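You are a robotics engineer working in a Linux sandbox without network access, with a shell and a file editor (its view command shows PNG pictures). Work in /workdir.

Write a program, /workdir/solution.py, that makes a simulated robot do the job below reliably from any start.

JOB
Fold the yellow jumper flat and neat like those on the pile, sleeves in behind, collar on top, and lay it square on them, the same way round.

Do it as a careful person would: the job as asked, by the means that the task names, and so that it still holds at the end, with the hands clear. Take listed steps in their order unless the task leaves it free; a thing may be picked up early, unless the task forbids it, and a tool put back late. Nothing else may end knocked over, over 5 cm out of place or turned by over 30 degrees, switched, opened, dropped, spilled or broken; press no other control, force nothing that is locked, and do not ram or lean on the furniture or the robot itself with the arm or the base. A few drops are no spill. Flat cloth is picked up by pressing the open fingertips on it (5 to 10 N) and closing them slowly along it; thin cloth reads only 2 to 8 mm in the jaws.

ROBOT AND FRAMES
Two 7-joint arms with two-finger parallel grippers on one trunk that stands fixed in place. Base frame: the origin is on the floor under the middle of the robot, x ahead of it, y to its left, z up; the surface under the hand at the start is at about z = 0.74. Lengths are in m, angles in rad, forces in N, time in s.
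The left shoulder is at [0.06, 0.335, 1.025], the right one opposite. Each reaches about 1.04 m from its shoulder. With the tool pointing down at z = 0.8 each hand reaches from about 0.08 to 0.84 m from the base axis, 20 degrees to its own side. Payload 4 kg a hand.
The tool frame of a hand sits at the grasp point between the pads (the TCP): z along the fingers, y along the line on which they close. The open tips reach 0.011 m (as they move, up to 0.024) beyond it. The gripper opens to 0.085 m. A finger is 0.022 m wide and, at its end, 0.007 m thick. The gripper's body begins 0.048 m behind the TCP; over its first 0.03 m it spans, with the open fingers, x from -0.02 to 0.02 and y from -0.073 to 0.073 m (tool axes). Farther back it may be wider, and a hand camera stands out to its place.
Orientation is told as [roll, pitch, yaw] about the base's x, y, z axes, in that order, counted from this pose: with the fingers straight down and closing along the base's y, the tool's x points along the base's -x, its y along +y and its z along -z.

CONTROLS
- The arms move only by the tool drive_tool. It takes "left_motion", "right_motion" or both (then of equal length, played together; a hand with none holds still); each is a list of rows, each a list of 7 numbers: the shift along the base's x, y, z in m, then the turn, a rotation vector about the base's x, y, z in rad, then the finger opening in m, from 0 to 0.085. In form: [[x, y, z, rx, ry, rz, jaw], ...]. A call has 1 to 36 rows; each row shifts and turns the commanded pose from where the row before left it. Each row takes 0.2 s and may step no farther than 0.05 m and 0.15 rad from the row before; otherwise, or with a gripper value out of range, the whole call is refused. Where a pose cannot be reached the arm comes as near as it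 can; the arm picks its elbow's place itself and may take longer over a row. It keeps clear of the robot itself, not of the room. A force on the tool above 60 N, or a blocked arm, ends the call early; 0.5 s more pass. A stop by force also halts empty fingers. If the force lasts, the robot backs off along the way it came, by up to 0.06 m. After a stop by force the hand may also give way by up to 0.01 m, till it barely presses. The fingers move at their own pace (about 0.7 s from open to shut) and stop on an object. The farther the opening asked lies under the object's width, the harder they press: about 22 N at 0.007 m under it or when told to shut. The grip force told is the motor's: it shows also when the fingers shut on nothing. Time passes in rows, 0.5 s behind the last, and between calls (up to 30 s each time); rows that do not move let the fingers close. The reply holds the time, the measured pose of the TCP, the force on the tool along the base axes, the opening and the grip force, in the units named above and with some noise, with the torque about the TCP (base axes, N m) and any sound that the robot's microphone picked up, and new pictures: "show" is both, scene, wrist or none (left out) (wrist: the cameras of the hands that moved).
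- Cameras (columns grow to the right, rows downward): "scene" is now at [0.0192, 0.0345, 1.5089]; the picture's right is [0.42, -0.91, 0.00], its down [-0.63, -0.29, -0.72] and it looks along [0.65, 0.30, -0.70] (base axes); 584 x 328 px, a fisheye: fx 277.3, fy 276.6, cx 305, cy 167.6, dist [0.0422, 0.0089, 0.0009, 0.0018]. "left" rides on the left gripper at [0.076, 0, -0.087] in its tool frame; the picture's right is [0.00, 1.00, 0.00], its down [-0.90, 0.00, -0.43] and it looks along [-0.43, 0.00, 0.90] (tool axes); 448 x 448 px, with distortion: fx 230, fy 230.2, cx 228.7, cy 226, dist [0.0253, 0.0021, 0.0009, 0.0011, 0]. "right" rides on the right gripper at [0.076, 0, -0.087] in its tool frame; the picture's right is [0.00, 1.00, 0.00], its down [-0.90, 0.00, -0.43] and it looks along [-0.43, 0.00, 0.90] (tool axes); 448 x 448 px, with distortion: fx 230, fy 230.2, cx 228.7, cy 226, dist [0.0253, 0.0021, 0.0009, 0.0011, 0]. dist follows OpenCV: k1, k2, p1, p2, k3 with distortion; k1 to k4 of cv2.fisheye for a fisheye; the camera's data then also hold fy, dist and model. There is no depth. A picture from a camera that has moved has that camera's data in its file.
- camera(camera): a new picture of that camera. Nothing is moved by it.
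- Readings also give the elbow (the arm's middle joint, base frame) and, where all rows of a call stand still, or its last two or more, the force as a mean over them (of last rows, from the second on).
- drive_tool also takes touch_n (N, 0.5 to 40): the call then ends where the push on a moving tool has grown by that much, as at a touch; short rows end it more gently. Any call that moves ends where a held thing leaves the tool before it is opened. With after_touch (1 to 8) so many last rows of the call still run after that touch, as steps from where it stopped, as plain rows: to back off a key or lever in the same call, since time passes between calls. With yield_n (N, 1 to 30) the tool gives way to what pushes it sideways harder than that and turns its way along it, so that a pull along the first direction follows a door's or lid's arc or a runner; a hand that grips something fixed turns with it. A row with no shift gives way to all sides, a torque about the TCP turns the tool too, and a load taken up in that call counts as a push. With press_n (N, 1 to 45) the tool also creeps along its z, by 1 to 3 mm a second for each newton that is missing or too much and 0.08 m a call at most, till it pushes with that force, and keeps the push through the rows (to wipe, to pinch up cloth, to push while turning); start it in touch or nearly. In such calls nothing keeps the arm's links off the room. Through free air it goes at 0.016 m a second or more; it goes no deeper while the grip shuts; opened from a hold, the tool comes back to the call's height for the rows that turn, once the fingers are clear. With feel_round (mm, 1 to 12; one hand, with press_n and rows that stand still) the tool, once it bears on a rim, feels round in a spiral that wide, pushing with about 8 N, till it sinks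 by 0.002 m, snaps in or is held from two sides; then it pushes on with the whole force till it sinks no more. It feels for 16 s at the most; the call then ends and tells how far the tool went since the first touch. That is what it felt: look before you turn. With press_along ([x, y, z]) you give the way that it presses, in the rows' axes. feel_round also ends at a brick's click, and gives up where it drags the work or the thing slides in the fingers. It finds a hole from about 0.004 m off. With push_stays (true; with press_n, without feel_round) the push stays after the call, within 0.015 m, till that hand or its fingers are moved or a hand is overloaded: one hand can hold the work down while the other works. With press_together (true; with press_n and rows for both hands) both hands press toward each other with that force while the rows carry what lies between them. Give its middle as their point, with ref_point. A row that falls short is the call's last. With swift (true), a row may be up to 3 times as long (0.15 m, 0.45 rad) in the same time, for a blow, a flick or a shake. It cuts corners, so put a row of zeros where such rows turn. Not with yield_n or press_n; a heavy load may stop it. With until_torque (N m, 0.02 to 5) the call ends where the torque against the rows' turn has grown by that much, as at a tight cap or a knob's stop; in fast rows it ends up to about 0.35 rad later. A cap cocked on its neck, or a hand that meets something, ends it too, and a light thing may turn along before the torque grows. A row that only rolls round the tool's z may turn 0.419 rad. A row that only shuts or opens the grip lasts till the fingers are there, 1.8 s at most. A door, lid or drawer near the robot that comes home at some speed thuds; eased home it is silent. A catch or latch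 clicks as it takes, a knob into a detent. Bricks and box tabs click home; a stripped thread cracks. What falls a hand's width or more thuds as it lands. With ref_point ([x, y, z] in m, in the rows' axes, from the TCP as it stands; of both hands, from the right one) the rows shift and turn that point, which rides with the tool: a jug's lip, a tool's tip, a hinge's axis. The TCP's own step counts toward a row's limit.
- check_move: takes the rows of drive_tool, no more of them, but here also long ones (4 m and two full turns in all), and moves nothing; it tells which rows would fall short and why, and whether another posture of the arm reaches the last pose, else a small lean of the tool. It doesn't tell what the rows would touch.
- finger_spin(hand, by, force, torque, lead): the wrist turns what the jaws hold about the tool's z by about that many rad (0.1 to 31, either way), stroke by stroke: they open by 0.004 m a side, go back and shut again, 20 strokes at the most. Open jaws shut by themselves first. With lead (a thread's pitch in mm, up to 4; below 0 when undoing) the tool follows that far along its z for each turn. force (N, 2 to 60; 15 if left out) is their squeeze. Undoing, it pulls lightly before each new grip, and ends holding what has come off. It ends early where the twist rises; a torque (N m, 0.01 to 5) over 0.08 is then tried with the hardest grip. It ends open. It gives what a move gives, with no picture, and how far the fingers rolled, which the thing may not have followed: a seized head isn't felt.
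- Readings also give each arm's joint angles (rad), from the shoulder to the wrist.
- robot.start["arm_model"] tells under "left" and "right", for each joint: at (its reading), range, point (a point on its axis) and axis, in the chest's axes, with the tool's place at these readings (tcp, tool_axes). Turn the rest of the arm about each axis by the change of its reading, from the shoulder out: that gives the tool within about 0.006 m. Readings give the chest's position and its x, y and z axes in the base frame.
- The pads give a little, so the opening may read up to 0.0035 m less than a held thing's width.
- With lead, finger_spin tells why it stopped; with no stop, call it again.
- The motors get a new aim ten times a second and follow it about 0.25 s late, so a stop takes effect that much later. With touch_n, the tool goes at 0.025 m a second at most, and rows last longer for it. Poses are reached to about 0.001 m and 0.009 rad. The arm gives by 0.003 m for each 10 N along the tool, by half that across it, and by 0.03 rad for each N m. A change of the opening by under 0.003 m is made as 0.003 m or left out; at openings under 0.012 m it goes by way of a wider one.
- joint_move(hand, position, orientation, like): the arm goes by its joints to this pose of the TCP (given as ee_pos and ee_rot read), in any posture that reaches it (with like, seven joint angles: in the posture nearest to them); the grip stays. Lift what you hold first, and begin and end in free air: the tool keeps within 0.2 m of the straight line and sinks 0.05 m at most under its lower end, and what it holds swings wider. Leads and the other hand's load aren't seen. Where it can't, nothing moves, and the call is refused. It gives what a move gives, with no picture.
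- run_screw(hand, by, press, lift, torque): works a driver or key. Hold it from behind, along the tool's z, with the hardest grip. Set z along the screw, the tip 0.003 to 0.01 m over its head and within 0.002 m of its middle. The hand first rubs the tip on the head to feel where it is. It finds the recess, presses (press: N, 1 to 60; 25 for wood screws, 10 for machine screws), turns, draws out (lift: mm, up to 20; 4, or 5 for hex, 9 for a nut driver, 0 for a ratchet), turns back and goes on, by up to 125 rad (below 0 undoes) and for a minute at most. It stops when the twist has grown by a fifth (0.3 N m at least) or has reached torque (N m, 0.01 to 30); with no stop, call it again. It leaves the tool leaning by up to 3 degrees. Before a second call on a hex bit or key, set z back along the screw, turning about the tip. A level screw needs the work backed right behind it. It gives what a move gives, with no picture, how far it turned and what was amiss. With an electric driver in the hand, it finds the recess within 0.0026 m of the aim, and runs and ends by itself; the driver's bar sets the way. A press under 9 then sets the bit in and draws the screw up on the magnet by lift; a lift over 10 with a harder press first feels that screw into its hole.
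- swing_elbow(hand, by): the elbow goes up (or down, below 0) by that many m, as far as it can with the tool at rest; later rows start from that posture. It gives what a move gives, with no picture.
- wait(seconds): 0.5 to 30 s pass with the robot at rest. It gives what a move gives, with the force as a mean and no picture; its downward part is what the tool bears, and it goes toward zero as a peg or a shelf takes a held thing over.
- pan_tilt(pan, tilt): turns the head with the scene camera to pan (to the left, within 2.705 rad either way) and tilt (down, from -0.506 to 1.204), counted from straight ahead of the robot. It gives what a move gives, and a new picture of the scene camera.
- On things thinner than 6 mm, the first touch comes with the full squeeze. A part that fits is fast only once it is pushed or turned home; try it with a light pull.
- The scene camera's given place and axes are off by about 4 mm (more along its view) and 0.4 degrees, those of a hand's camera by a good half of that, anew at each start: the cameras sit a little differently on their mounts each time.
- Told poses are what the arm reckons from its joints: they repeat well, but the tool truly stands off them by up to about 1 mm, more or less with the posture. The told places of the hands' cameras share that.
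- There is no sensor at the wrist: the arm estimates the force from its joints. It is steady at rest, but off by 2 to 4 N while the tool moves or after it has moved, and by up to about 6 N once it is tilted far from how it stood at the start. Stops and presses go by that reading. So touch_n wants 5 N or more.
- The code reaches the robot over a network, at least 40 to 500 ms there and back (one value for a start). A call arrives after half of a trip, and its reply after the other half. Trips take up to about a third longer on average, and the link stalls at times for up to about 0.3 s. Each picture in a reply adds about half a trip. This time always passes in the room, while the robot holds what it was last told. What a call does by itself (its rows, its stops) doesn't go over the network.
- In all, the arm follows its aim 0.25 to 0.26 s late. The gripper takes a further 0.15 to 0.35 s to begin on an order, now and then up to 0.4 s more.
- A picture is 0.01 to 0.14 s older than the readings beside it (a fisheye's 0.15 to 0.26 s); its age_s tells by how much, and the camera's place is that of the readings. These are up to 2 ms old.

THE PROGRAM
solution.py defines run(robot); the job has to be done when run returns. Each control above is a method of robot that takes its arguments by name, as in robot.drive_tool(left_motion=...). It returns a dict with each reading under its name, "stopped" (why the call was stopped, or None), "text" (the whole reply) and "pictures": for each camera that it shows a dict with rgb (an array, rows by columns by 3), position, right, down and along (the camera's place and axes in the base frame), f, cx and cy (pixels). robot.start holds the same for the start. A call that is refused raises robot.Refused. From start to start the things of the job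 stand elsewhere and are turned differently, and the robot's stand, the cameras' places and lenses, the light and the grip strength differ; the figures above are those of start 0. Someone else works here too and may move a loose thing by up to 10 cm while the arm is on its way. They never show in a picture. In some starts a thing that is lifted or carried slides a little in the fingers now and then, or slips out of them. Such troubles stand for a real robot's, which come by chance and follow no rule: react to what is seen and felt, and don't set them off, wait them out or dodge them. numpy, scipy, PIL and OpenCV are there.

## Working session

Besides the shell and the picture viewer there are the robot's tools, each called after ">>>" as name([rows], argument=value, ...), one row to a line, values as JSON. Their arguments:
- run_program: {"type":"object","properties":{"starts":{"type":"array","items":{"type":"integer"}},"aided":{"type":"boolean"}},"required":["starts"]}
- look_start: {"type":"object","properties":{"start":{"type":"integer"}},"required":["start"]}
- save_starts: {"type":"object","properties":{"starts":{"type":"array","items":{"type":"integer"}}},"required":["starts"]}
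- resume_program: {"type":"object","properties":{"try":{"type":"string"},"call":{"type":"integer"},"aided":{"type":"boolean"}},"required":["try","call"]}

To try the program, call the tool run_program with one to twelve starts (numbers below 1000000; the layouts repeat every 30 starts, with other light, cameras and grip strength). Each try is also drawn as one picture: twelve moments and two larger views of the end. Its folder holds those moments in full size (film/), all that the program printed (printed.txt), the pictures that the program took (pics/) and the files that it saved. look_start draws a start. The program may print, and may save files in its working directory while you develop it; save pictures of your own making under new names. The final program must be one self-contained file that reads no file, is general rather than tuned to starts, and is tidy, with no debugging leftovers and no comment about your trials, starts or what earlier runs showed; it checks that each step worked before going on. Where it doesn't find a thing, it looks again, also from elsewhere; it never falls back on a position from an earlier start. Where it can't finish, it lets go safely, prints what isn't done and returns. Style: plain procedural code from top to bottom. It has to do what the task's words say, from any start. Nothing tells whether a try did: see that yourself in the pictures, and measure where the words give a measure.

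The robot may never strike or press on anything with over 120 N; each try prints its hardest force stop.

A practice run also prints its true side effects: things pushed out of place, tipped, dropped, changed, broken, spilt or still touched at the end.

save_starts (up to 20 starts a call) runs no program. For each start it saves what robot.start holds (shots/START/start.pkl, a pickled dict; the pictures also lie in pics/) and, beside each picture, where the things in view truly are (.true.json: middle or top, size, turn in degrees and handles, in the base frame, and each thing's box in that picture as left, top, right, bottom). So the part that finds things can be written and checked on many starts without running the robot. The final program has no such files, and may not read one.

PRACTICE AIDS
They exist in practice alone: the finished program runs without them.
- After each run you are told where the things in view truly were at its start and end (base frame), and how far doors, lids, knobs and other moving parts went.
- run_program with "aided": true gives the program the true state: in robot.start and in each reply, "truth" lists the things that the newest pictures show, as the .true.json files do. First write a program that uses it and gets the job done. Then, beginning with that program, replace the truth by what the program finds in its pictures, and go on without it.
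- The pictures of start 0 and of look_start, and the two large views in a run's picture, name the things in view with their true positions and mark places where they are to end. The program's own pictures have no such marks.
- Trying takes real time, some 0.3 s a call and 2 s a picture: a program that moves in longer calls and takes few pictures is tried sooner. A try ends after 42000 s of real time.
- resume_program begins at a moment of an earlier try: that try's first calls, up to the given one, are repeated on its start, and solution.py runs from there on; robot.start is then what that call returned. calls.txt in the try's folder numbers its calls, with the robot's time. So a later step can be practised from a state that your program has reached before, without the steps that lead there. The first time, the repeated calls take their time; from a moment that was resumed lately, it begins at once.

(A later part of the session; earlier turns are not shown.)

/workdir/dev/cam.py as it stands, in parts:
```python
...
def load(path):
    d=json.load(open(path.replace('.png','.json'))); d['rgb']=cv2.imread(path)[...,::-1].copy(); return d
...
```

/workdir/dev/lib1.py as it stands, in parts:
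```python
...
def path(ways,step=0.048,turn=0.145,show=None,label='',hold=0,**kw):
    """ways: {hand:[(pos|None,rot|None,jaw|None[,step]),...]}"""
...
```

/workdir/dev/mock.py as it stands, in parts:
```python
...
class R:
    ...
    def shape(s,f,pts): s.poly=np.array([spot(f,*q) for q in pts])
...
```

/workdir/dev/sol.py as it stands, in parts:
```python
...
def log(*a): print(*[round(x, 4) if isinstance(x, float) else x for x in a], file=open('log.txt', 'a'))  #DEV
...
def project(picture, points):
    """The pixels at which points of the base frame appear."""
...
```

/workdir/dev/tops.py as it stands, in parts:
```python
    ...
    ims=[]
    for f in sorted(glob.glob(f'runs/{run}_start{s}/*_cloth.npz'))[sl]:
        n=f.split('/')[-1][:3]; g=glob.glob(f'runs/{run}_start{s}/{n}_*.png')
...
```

View /workdir/dev/o.png

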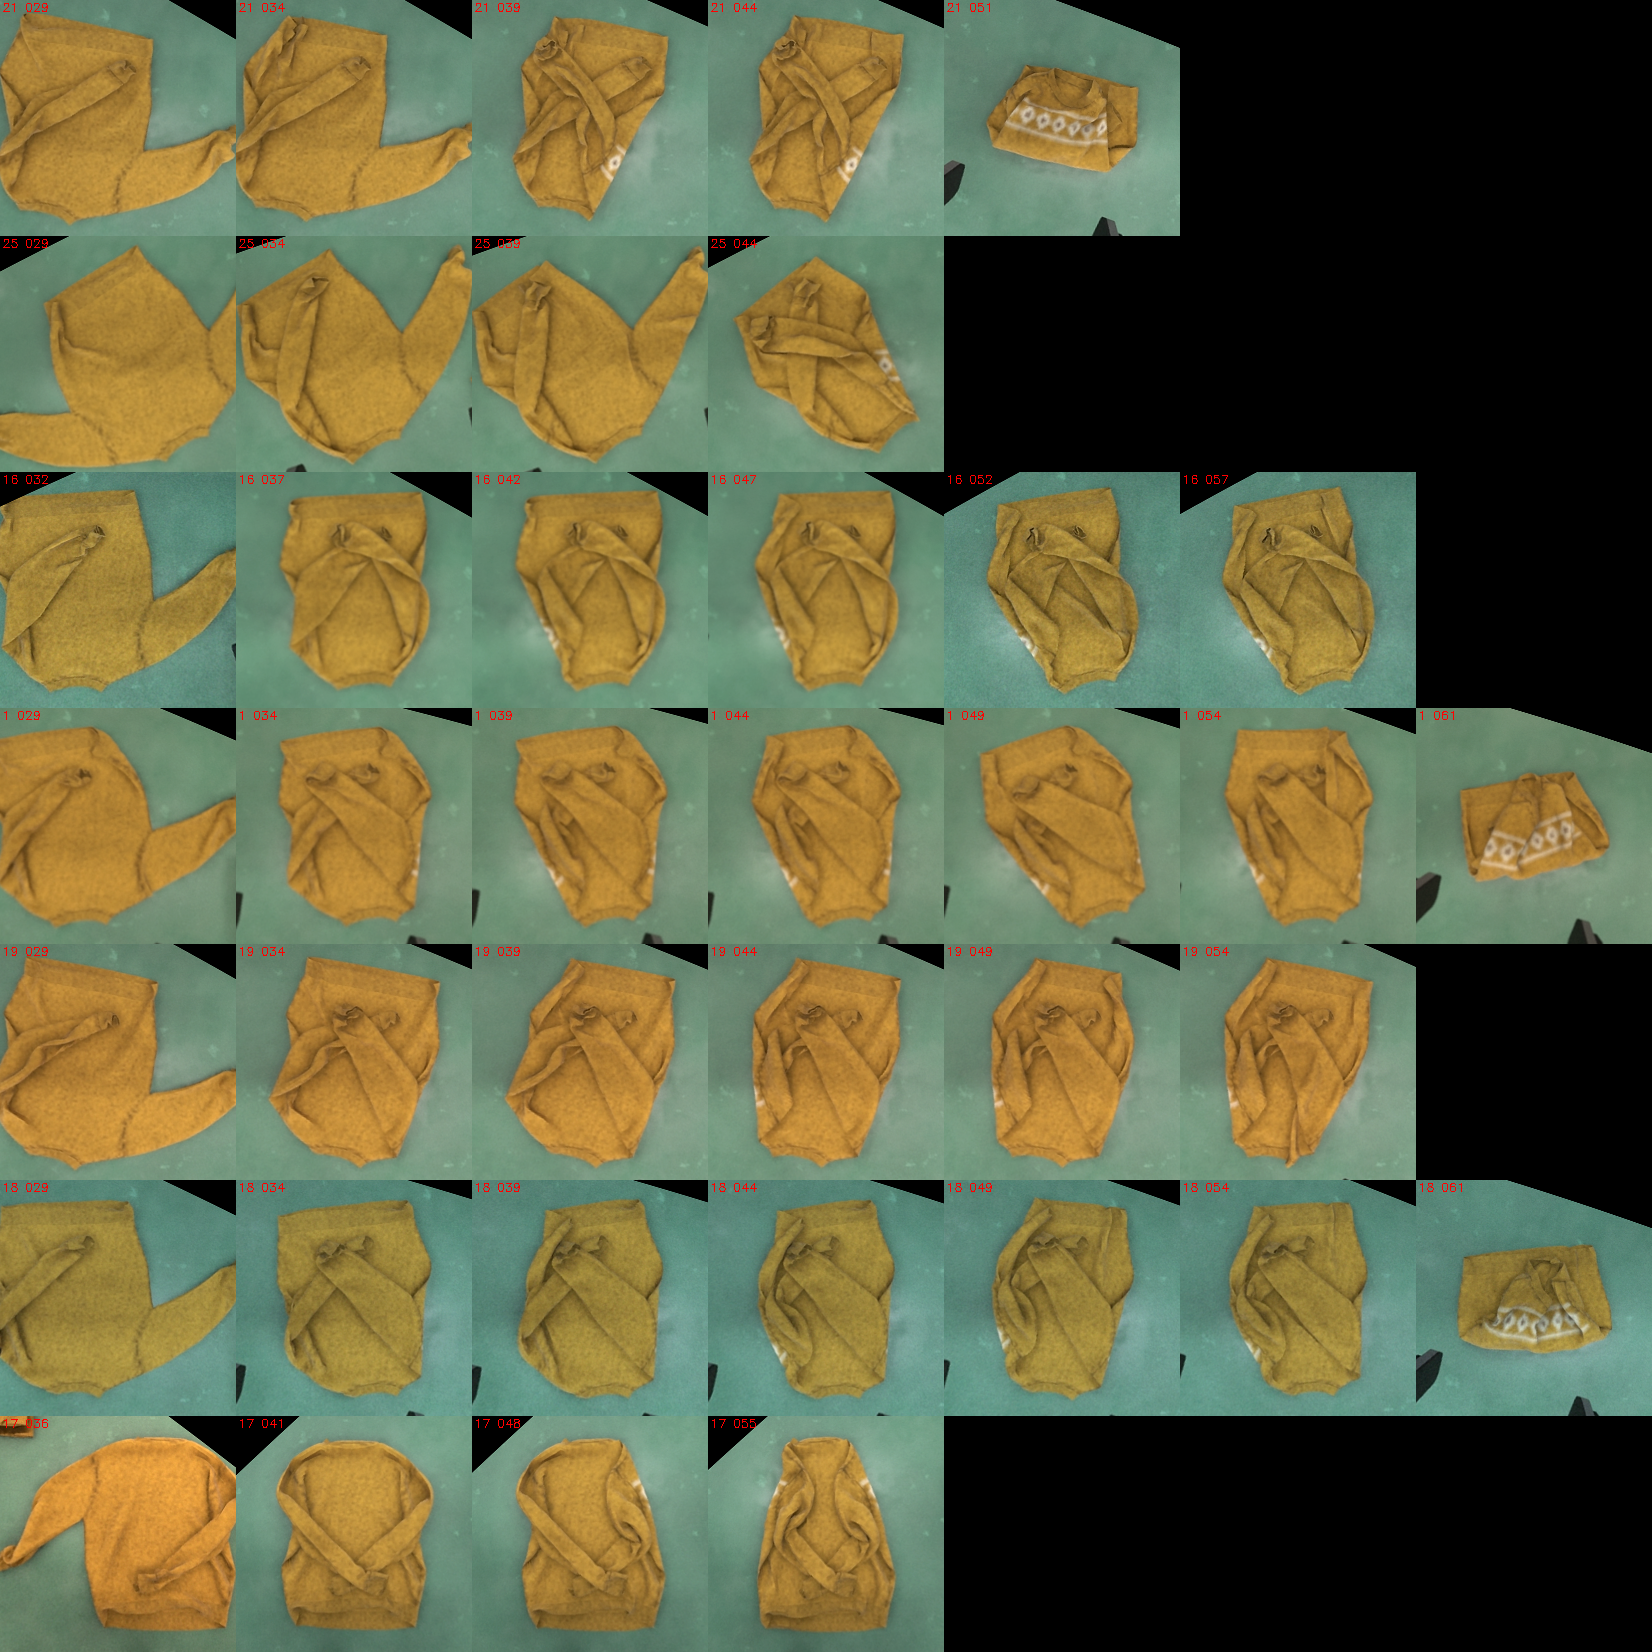

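View /workdir/dev/a.png

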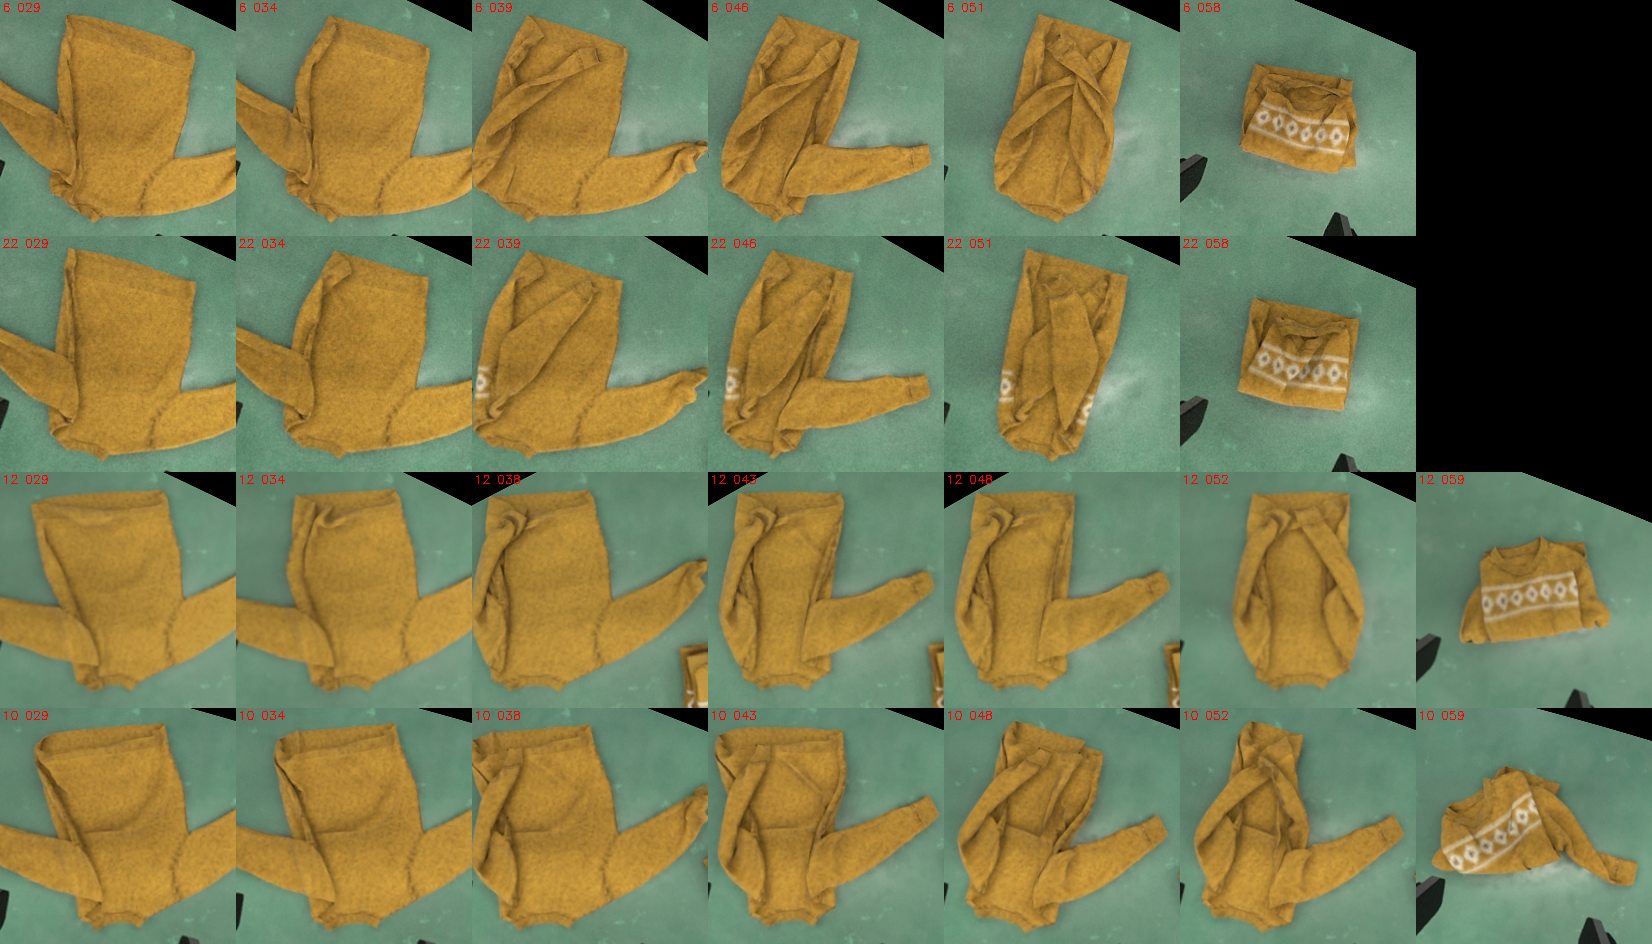

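```bash
cd /workdir; cat > dev/z.py <<'E'
#!/usr/bin/env python3
# z.py out run cols half px start:n ... : zoomed top views, turned into the body frame, with a 5 cm grid of ticks
import sys,glob,re,cv2,numpy as np; sys.path.insert(0,'/workdir/dev'); import cam
out,run,cols,half,px=sys.argv[1],sys.argv[2],int(sys.argv[3]),float(sys.argv[4]),int(sys.argv[5]); ims=[]
for a in sys.argv[6:]:
    s,n,*o=a.split(':'); d=f'runs/{run}_start{s}'; p=cam.load(glob.glob(f'{d}/{int(n):03d}_*.png')[0]); log=open(d+'/log.txt').read()
    num=lambda l:np.array([float(x) for x in re.findall(r'-?\d+\.\d*',l)])
    if o and o[0]=='p': b=num([l for l in log.split('\n') if l.startswith('pile')][-1]); c=b[:2]; z=.805; v0=0
    else:
        head=log[:log.index('pic %03d_'%int(n))+600]; b=num([l for l in head.split('\n') if l.startswith('body')][-1]); v0=float(o[0]) if o else .18; c=b[:2]+v0*b[2:4]; z=.746+.008*(v0>.2)
    ax=b[2:4]; lf=np.array([-ax[1],ax[0]]); t=np.linspace(half,-half,px); V,U=np.meshgrid(t,t,indexing='ij'); P=c+V[...,None]*ax+U[...,None]*lf
    uv=cam.project(p,np.dstack([P,V*0+z])).astype(np.float32); im=cv2.remap(p['rgb'],uv[...,0],uv[...,1],cv2.INTER_CUBIC)[...,::-1].copy()
    im=cv2.convertScaleAbs(im,alpha=140/max(np.median(im[...,1]),60)); k=lambda x:int((half-x)/2/half*(px-1))
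    for x in np.arange(-.4,.41,.05): cv2.line(im,(k(x),px-1),(k(x),px-(14 if abs(x)<.01 else 6)),(255,255,255),1); cv2.line(im,(0,k(x-v0)),(14 if abs(x)<.01 else 6,k(x-v0)),(255,255,255),1)
    for x in (-.092,.092):
        for y in range(0,px,12): cv2.line(im,(k(x),y),(k(x),y+2),(255,0,0),1)
    cv2.putText(im,s+' '+n,(16,12),0,.45,(0,0,255),1); ims.append(im)
ims+=[ims[0]*0]*(-len(ims)%cols); cv2.imwrite(out,np.vstack([np.hstack(ims[i:i+cols]) for i in range(0,len(ims),cols)]))
E
python3 dev/z.py dev/o.png 009 4 0.23 460 6:24 6:29 6:46 6:51 12:24 12:29 12:43 12:52 22:46 22:51 22:58:.27 6:58:.27; ls runs/009_start6 | grep png | tail -22 | tr '\n' ' '; grep -v 'park\|look\|pic ' runs/009_start6/log.txt | tail -32 | sed 's/j\[[^]]*\]//g' | cut -c1-170
```

```text
047_pinch_left.png 048_pinch_left.png 049_turn_over_scene.png 050_look_scene.png 051_look_left.png 052_pinch_right.png 053_pinch_left.png 054_pinch_right.png 055_pinch_left.png 056_turn_over_scene.png 057_look_scene.png 058_look_left.png 059_measure_pile_right.png 060_pinch_right.png 061_pinch_left.png 062_pinch_right.png 063_pinch_left.png 064_lay_on_pile_scene.png 065_lay_on_pile_right.png 066_lay_on_pile_left.png 067_run_right.png film.png let_go t=277.7 real=2516  | l [0.704 0.14  0.892] err 0.003 F[-1, 0, 0] gap 22.0/0 
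top 0.175 hem 0.184 {'left': (array([0.461, 0.214]), array([0.729, 0.124])), 'right': (array([0.411, 0.092]), array([ 0.695, -0.004]))}
pinch t=297.7 real=2533  | l [0.447 0.231 0.81 ] err 0.002 F[-1, 0, 2] gap 33.4/0  | r [0.391 0.088 0.811] err 0.001 F[2, 3, 2] gap 33.8/0 
shift [-0.004 -0.   ] agreement 0.92098093
shift [-0.004  0.004] agreement 0.9327197
pinch t=299.0 real=2541  | l [0.443 0.231 0.767] err 0.002 F[-2, 1, 7] gap 33.4/0  | r [0.388 0.091 0.766] err 0.001 F[1, 4, 4] gap 33.8/0 
press_down t=299.9 real=2554  | l [0.443 0.231 0.767] err 0.003 F[-2, 1, 8] gap 33.4/0  | r [0.387 0.091 0.766] err 0.002 F[0, 4, 6] gap 33.8/1 
press_down t=300.8 real=2566  | l [0.443 0.231 0.767] err 0.003 F[-2, 1, 10] gap 33.8/0  | r [0.387 0.092 0.766] err 0.003 F[0, 4, 8] gap 34.6/0 
pinch t=303.1 real=2601  | l [0.459 0.226 0.768] err 0.003 F[-4, 3, 10] gap 5.3/4  | r [0.404 0.087 0.767] err 0.004 F[-3, 4, 8] gap 3.0/2 
pinch t=304.6 real=2626  | l [0.459 0.226 0.778] err 0.002 F[-1, 0, -1] gap 3.0/22  | r [0.404 0.086 0.775] err 0.001 F[1, 4, 2] gap 1.9/22 
turn_over t=307.7 real=2672  | l [0.725 0.136 0.779] err 0.002 F[-4, 0, 2] gap 3.0/22  | r [ 0.688 -0.009  0.777] err 0.002 F[1, 4, 4] gap 1.9/22 
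let_go t=311.2 real=2721  | l [0.73  0.134 0.89 ] err 0.002 F[-2, 2, 2] gap 22.0/0  | r [ 0.695 -0.034  0.89 ] err 0.001 F[1, 4, 3] gap 22.0/0 
set_posture t=320.6 real=2728  | r [ 0.33 -0.5   1.06] err 0.000 F[0, 2, 2] gap 85.1/0 
measure_pile t=331.9 real=2740  | r [ 0.413 -0.338  1.02 ] err 0.001 F[-1, 1, 2] gap 85.1/0 
pile (array([ 0.47 , -0.339]), array([ 0.921, -0.39 ]))
packet (array([0.67 , 0.063]), array([ 0.985, -0.171])) [0.22  0.176] fill 0.8888
pinch t=339.1 real=2745  | l [0.738 0.143 0.81 ] err 0.001 F[-1, -1, 0] gap 42.2/0  | r [ 0.711 -0.015  0.812] err 0.002 F[1, 2, 1] gap 42.2/0 
shift [0.004 0.002] agreement 0.91815114
shift [ 0.002 -0.   ] agreement 0.910931
pinch t=340.4 real=2756  | l [0.742 0.145 0.769] err 0.001 F[-2, 0, 2] gap 42.2/0  | r [ 0.712 -0.014  0.771] err 0.001 F[1, 2, 3] gap 42.2/0 
press_down t=342.1 real=2787  | l [0.742 0.145 0.768] err 0.001 F[-2, 1, 2] gap 42.2/0  | r [ 0.713 -0.014  0.768] err 0.001 F[1, 1, 5] gap 42.2/0 
press_down t=343.0 real=2805  | l [0.742 0.145 0.767] err 0.001 F[-2, 1, 4] gap 42.2/0  | r [ 0.713 -0.014  0.767] err 0.002 F[0, 1, 6] gap 42.2/0 
press_down t=343.9 real=2822  | l [0.742 0.145 0.767] err 0.002 F[-2, 1, 5] gap 42.2/1  | r [ 0.713 -0.014  0.767] err 0.002 F[0, 1, 6] gap 42.2/0 
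press_down t=344.8 real=2840  | l [0.742 0.144 0.767] err 0.003 F[-2, 1, 6] gap 42.2/0  | r [ 0.713 -0.014  0.767] err 0.003 F[1, 0, 7] gap 42.2/0 
pinch t=352.2 real=3012  | l [0.742 0.141 0.769] err 0.005 F[-2, -2, 6] gap 8.0/15  | r [ 0.712 -0.011  0.77 ] err 0.004 F[1, 5, 8] gap 7.2/11 
pinch t=353.1 real=3032  | l [0.741 0.142 0.776] err 0.004 F[-2, -2, -1] gap 8.0/14  | r [ 0.712 -0.013  0.778] err 0.001 F[1, 4, 2] gap 6.1/8 
pinch t=359.2 real=3164  | r [ 0.712 -0.013  0.778] err 0.001 F[1, 4, 2] gap 6.1/8 
lay_on_pile t=363.4 real=3266  | l [ 0.426 -0.224  0.994] err 0.001 F[-2, -1, -2] gap 8.0/14  | r [ 0.365 -0.368  0.994] err 0.002 F[0, 4, 0] gap 4.9/22 
lay_on_pile t=370.6 real=3409  | l [ 0.549 -0.275  0.827] err 0.001 F[-2, 0, 1] gap 8.0/14  | r [ 0.495 -0.421  0.825] err 0.002 F[-1, 6, 6] gap 4.9/22 
let_go t=373.9 real=3488  | l [ 0.532 -0.25   0.89 ] err 0.001 F[-1, 0, -1] gap 39.9/0  | r [ 0.466 -0.415  0.89 ] err 0.001 F[1, 2, 0] gap 39.5/0 
set_posture t=384.4 real=3500  | r [ 0.33 -0.5   1.06] err 0.000 F[-1, 2, 3] gap 85.1/0 
run t=387.0 real=3503  | r [ 0.413 -0.34   0.941] err 0.001 F[0, 0, 2] gap 85.1/0 
```

View /workdir/dev/o.png

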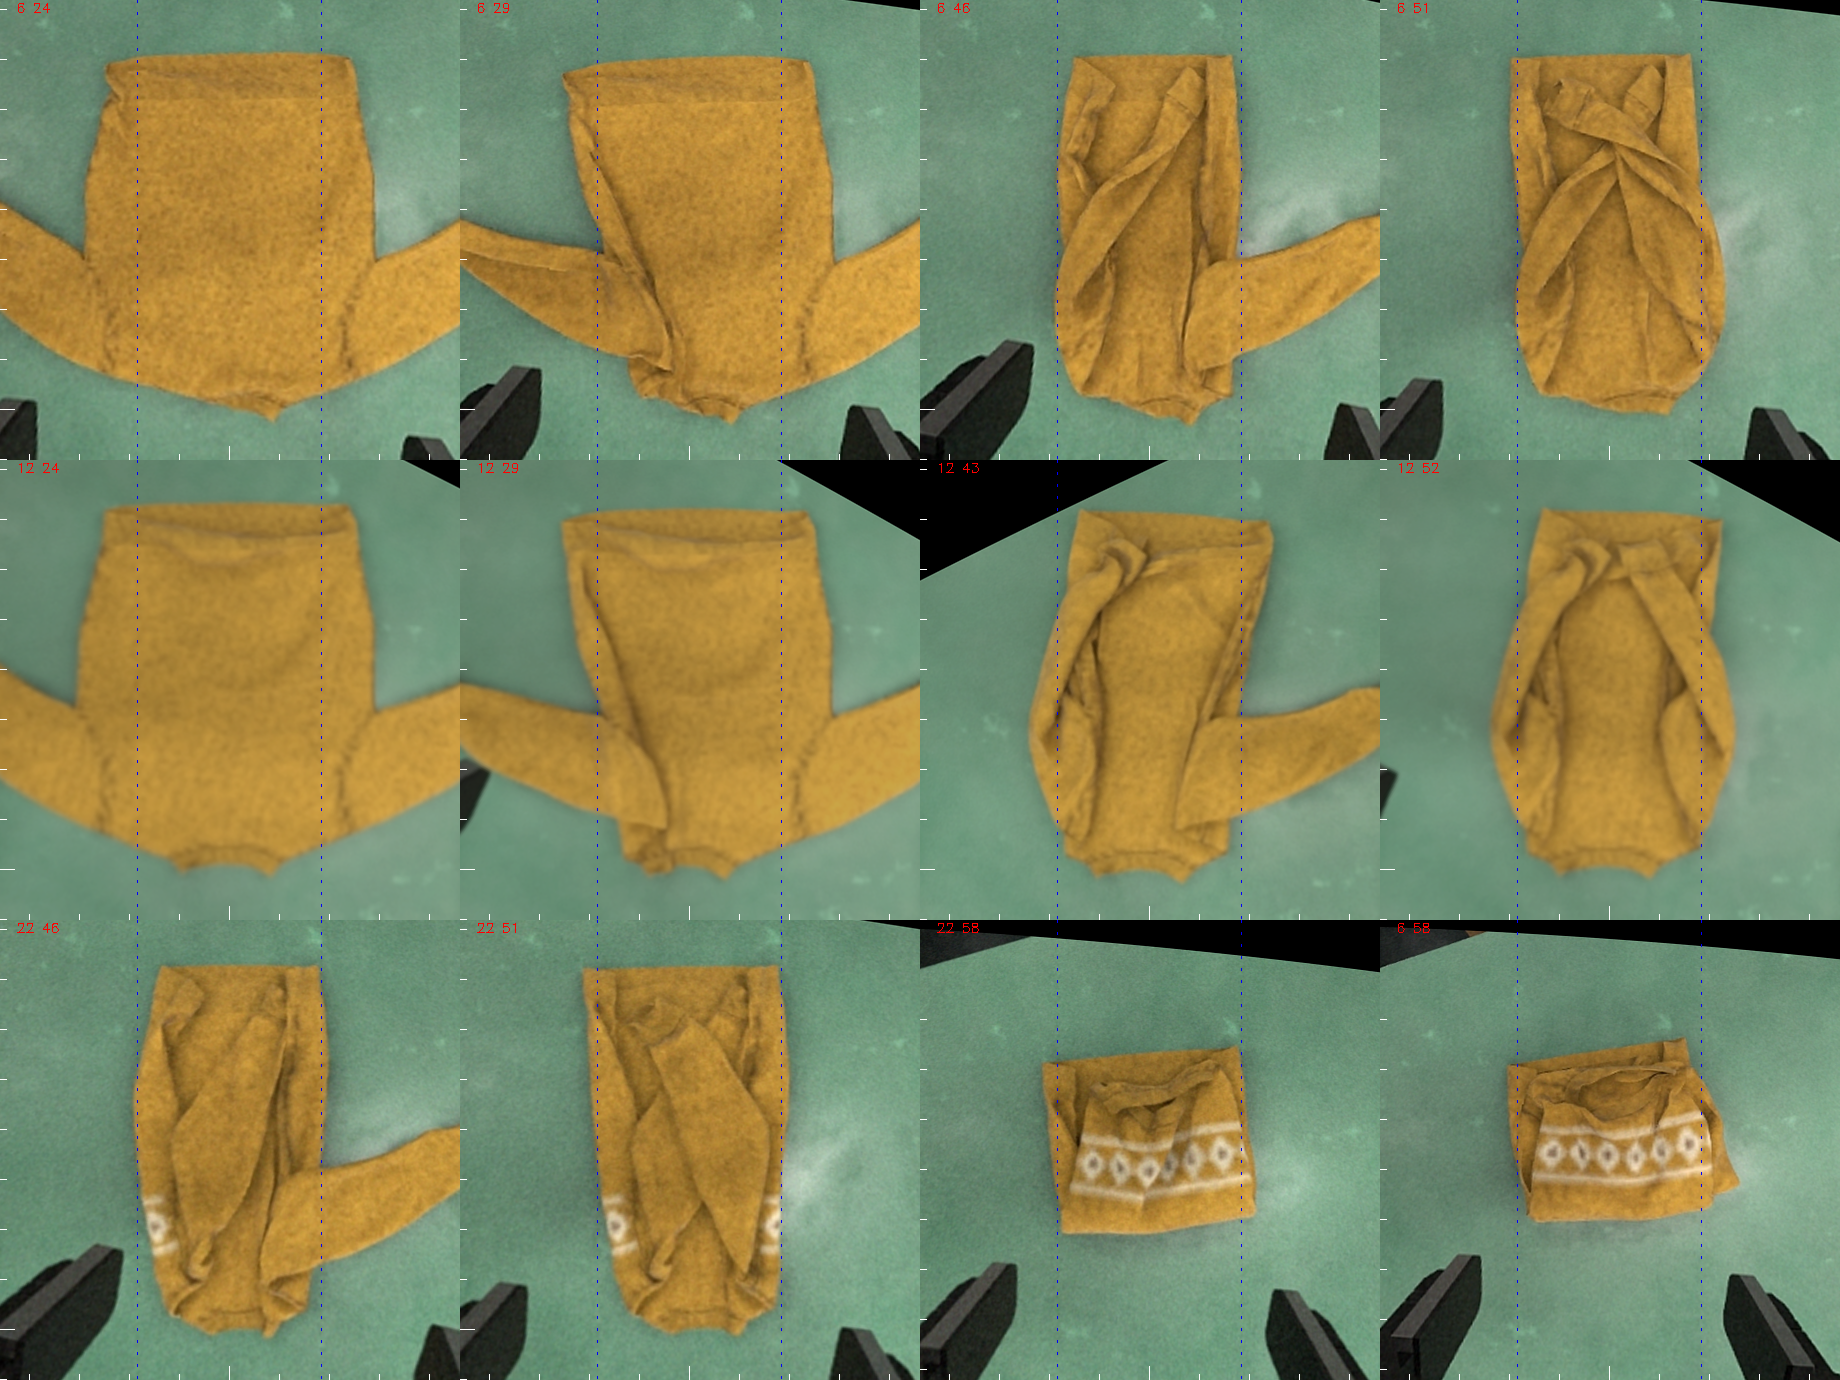

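```bash
cd /workdir; python3 - <<'E'
import glob,cv2,numpy as np
rows=[]
for s in (6,22,12,21):
    F=sorted(glob.glob(f'runs/009_start{s}/[0-9]*.png'))
    i=[k for k,f in enumerate(F) if 'turn_over_scene' in f][-1]
    sel=[F[i-1],F[i],F[-5],F[-4],F[-2],F[-1]]
    ims=[]
    for f in sel:
        im=cv2.imread(f); im=im[:,128:456] if im.shape[1]==584 else im
        im=cv2.resize(im,(316,316),interpolation=cv2.INTER_AREA); cv2.putText(im,f[14:-4],(2,12),0,.4,(0,0,255),1); ims.append(im)
    rows.append(np.hstack(ims))
cv2.imwrite('dev/a.png',np.vstack(rows))
E
```

```text
(no output)
```

View /workdir/dev/a.png

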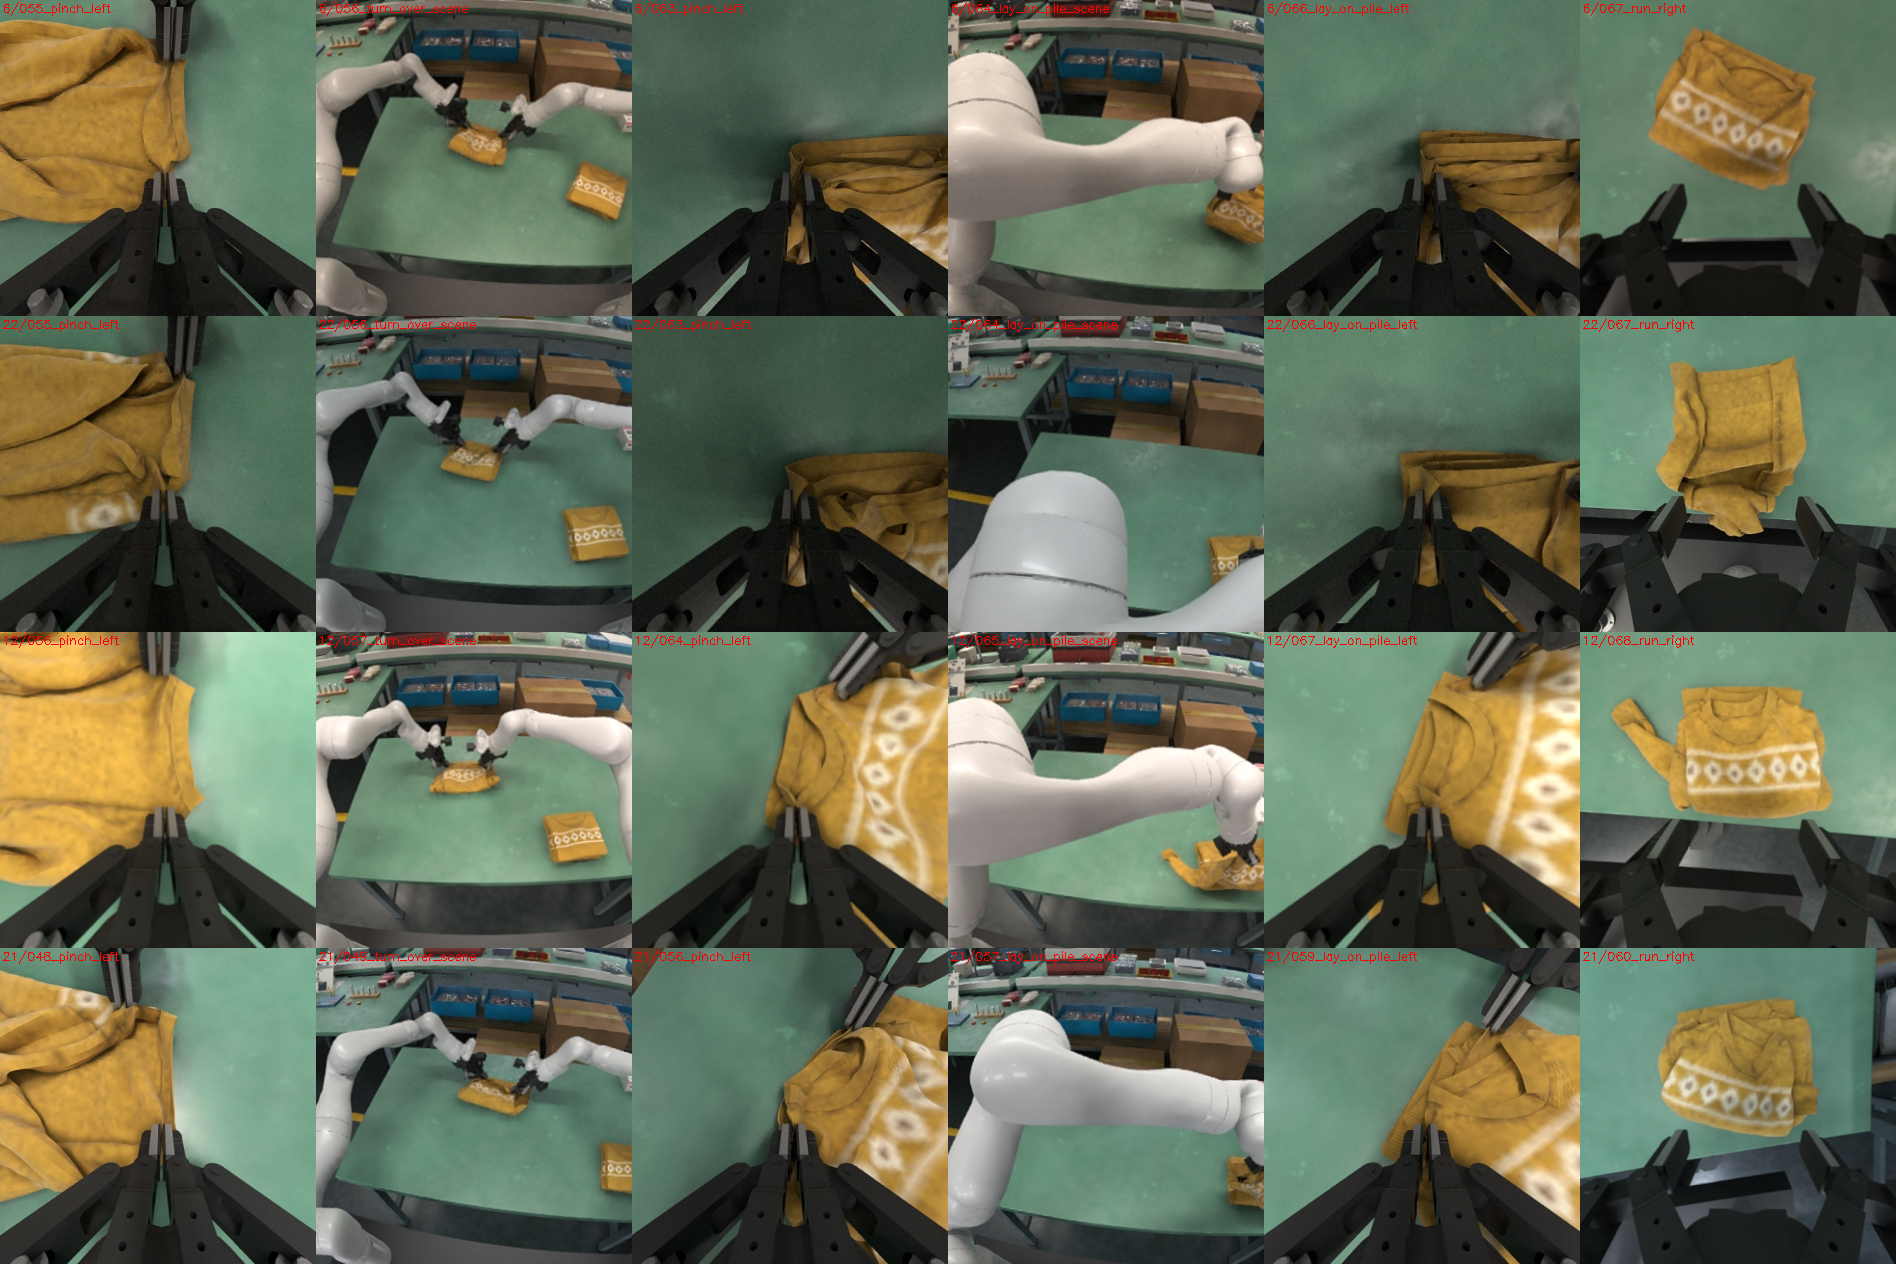

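```bash
cd /workdir; cat > dev/pin.py <<'E'
import re,sys
run=sys.argv[1]
for s in sys.argv[2].split(','):
    L=[l for l in open(f'runs/{run}_start{s}/log.txt').read().split('\n') if not l.startswith('  pic')]; out=[]
    g=lambda x:re.findall(r'\| (\w) \[([^\]]*)\] err (\S+) F\[([^\]]*)\] gap (\S+)',x)
    for i,l in enumerate(L):
        if l.startswith('shift') and not L[i+1].startswith(('shift','SETB')):
            j=i+2
            while L[j].startswith('press'): j+=1
            if not g(L[j+1]) or not L[j+1].startswith('pinch'): out.append('X'); continue
            out.append('%d:'%(j-i-2)+'+'.join('%s'%(b[4]) for a,b in zip(g(L[j-1]),g(L[j+1]))))
    print(s,' '.join(out))
E
python3 dev/pin.py 009 21,16,19,6,12,25,18,22,28,1,17,10;  grep -v 'park\|look\|pic ' runs/009_start22/log.txt | grep -A12 '^top' | sed 's/j\[[^]]*\]//g' | cut -c1-170; grep -B4 'did not get' runs/009_start17/log.txt | cut -c1-300
```

```text
21 3:5.3/38 2:4.6/38 2:1.9/38+4.6/7 2:2.7/38 3:3.0/6 3:3.0/38 4:2.7/4 2:1.9/38+2.3/38 4:4.2/38+1.9/38
16 2:5.9/8 2:6.8/3 3:3.1/3+1.9/22 0:4.3/22 1:5.9/2 1:3.1/2 4:2.5/22 2:3.7/22 4:4.0/3 2:0.3/22+2.8/6
19 4:4.8/43 2:3.9/9 2:2.1/42+2.3/5 3:4.8/6 3:4.4/5 4:3.2/9 2:2.8/4 3:3.2/10 2:3.7/9 2:0.0/35+2.3/9
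6 3:6.1/9 2:4.2/22 3:2.7/3+2.3/22 2:3.4/7 3:3.4/4 3:4.2/22 4:3.4/5+2.3/22 3:3.0/22 2:3.0/22+1.9/22 4:8.0/14+6.1/8
12 3:6.5/12 2:6.8/6 2:2.9/3+3.2/3 1:3.2/7 4:4.0/3 2:4.0/6 2:3.2/6 4:2.0/7 3:2.3/22 3:1.6/22+2.9/22 4:2.3/5+3.6/22
25 2:5.6/26 3:3.9/39 2:2.5/13+2.0/40 4:3.1/8 4:2.5/40 2:2.8/8 2:4.8/8 2:2.0/15+0.0/32
18 3:5.1/26 2:4.3/8 3:3.9/6+3.1/6 2:2.7/39 1:3.1/43 3:3.5/7 2:2.3/6 2:3.5/11 3:4.3/12 2:1.6/43+2.0/43 4:3.5/10+2.3/8
22 3:6.8/9 4:4.7/10 4:2.1/37+2.3/6 1:2.1/37 3:3.1/7 2:3.6/11 3:3.6/9+3.6/8 4:2.3/36 2:2.9/6+2.1/37 4:3.9/11+3.1/8
28 4:5.4/16 2:4.8/23 2:3.1/4+2.7/6 4:0.0/19
1 2:4.7/43 1:4.3/44 3:1.5/44+2.8/7 4:4.7/7 4:3.7/44 2:1.9/44 4:2.8/8 2:4.3/44 3:2.8/15 3:1.5/44+2.8/5 4:1.5/43+3.7/18
17 1:5.1/38 2:3.5/38 2:5.6/25 4:2.9/4+1.9/38 0:3.2/37 2:3.2/38 4:2.4/38+3.2/8 2:2.9/4+2.9/7 1:1.9/38+0.0/31
10 1:6.7/6 3:4.3/41 2:2.9/8+2.9/4 1:3.1/14 4:3.1/5 4:2.9/41 2:3.6/9 4:2.9/7 4:4.3/4 3:2.9/8+1.7/41 4:5.5/7+2.9/35
top 0.174 hem 0.193 {'left': (array([0.476, 0.224]), array([0.733, 0.15 ])), 'right': (array([0.424, 0.101]), array([0.711, 0.018]))}
pinch t=323.3 real=2868  | l [0.463 0.239 0.811] err 0.001 F[0, 0, 1] gap 33.5/0  | r [0.404 0.097 0.81 ] err 0.001 F[0, 1, 1] gap 34.1/0 
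shift [-0. -0.] agreement 0.92893434
shift [-0.     0.006] agreement 0.91943115
pinch t=325.7 real=2885  | l [0.462 0.24  0.766] err 0.001 F[1, -1, 1] gap 33.5/0  | r [0.405 0.103 0.767] err 0.002 F[-1, 1, 5] gap 34.1/0 
press_down t=326.8 real=2899  | l [0.462 0.24  0.765] err 0.002 F[0, 0, 6] gap 33.5/0  | r [0.405 0.103 0.767] err 0.003 F[-1, 1, 6] gap 34.1/1 
press_down t=327.8 real=2911  | l [0.462 0.24  0.765] err 0.003 F[0, 0, 8] gap 33.5/1  | r [0.405 0.103 0.767] err 0.003 F[-1, 2, 8] gap 34.1/0 
pinch t=330.4 real=2944  | l [0.478 0.236 0.767] err 0.004 F[-2, 0, 9] gap 2.9/7  | r [0.421 0.099 0.768] err 0.003 F[-2, 1, 5] gap 3.6/5 
pinch t=332.2 real=2969  | l [0.479 0.235 0.775] err 0.001 F[1, 2, 0] gap 2.9/6  | r [0.421 0.097 0.776] err 0.001 F[0, 2, 0] gap 2.1/37 
turn_over t=335.6 real=3013  | l [0.732 0.162 0.778] err 0.001 F[1, -1, 0] gap 2.9/6  | r [0.709 0.014 0.775] err 0.001 F[-3, 3, 4] gap 2.1/37 
let_go t=339.4 real=3057  | l [0.738 0.159 0.891] err 0.001 F[-1, 1, 1] gap 22.1/0  | r [ 0.717 -0.009  0.889] err 0.002 F[-2, 1, 0] gap 22.1/0 
measure_pile t=356.9 real=3073  | r [ 0.33  -0.316  1.02 ] err 0.000 F[2, 1, 1] gap 85.3/0 
pile (array([ 0.388, -0.312]), array([0.991, 0.132]))
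  pic 028_pinch_left
turn_over t=134.7 real=2618  | l [0.241 0.086 0.77 ] err 0.001 F[0, 0, 1] gap 2.9/4 j[0.5, 0.6, -0.3, 2.5, 0.3, -0.2, 0.5] | r [ 0.256 -0.129  0.793] err 0.025 F[0, 0, 0] gap 1.9/37 j[0.1, 0.5, -0.5, 2.5, 0.4, -0.0, 0.6] right hand out of reach, approached as far as the arm can: row 15 (row 15: join
  pic 029_turn_over_scene
let_go t=137.2 real=2641  | l [0.241 0.085 0.77 ] err 0.133 F[0, 0, 0] gap 21.6/0 j[0.5, 0.6, -0.3, 2.5, 0.3, -0.2, 0.5] | r [ 0.254 -0.127  0.794] err 0.113 F[-1, 0, 0] gap 22.1/0 j[0.1, 0.5, -0.5, 2.5, 0.4, -0.0, 0.6] left hand out of reach, approached as far as the arm can: row 4 (row 4: joint 4 
SETBACK a hand did not get where it was sent
```

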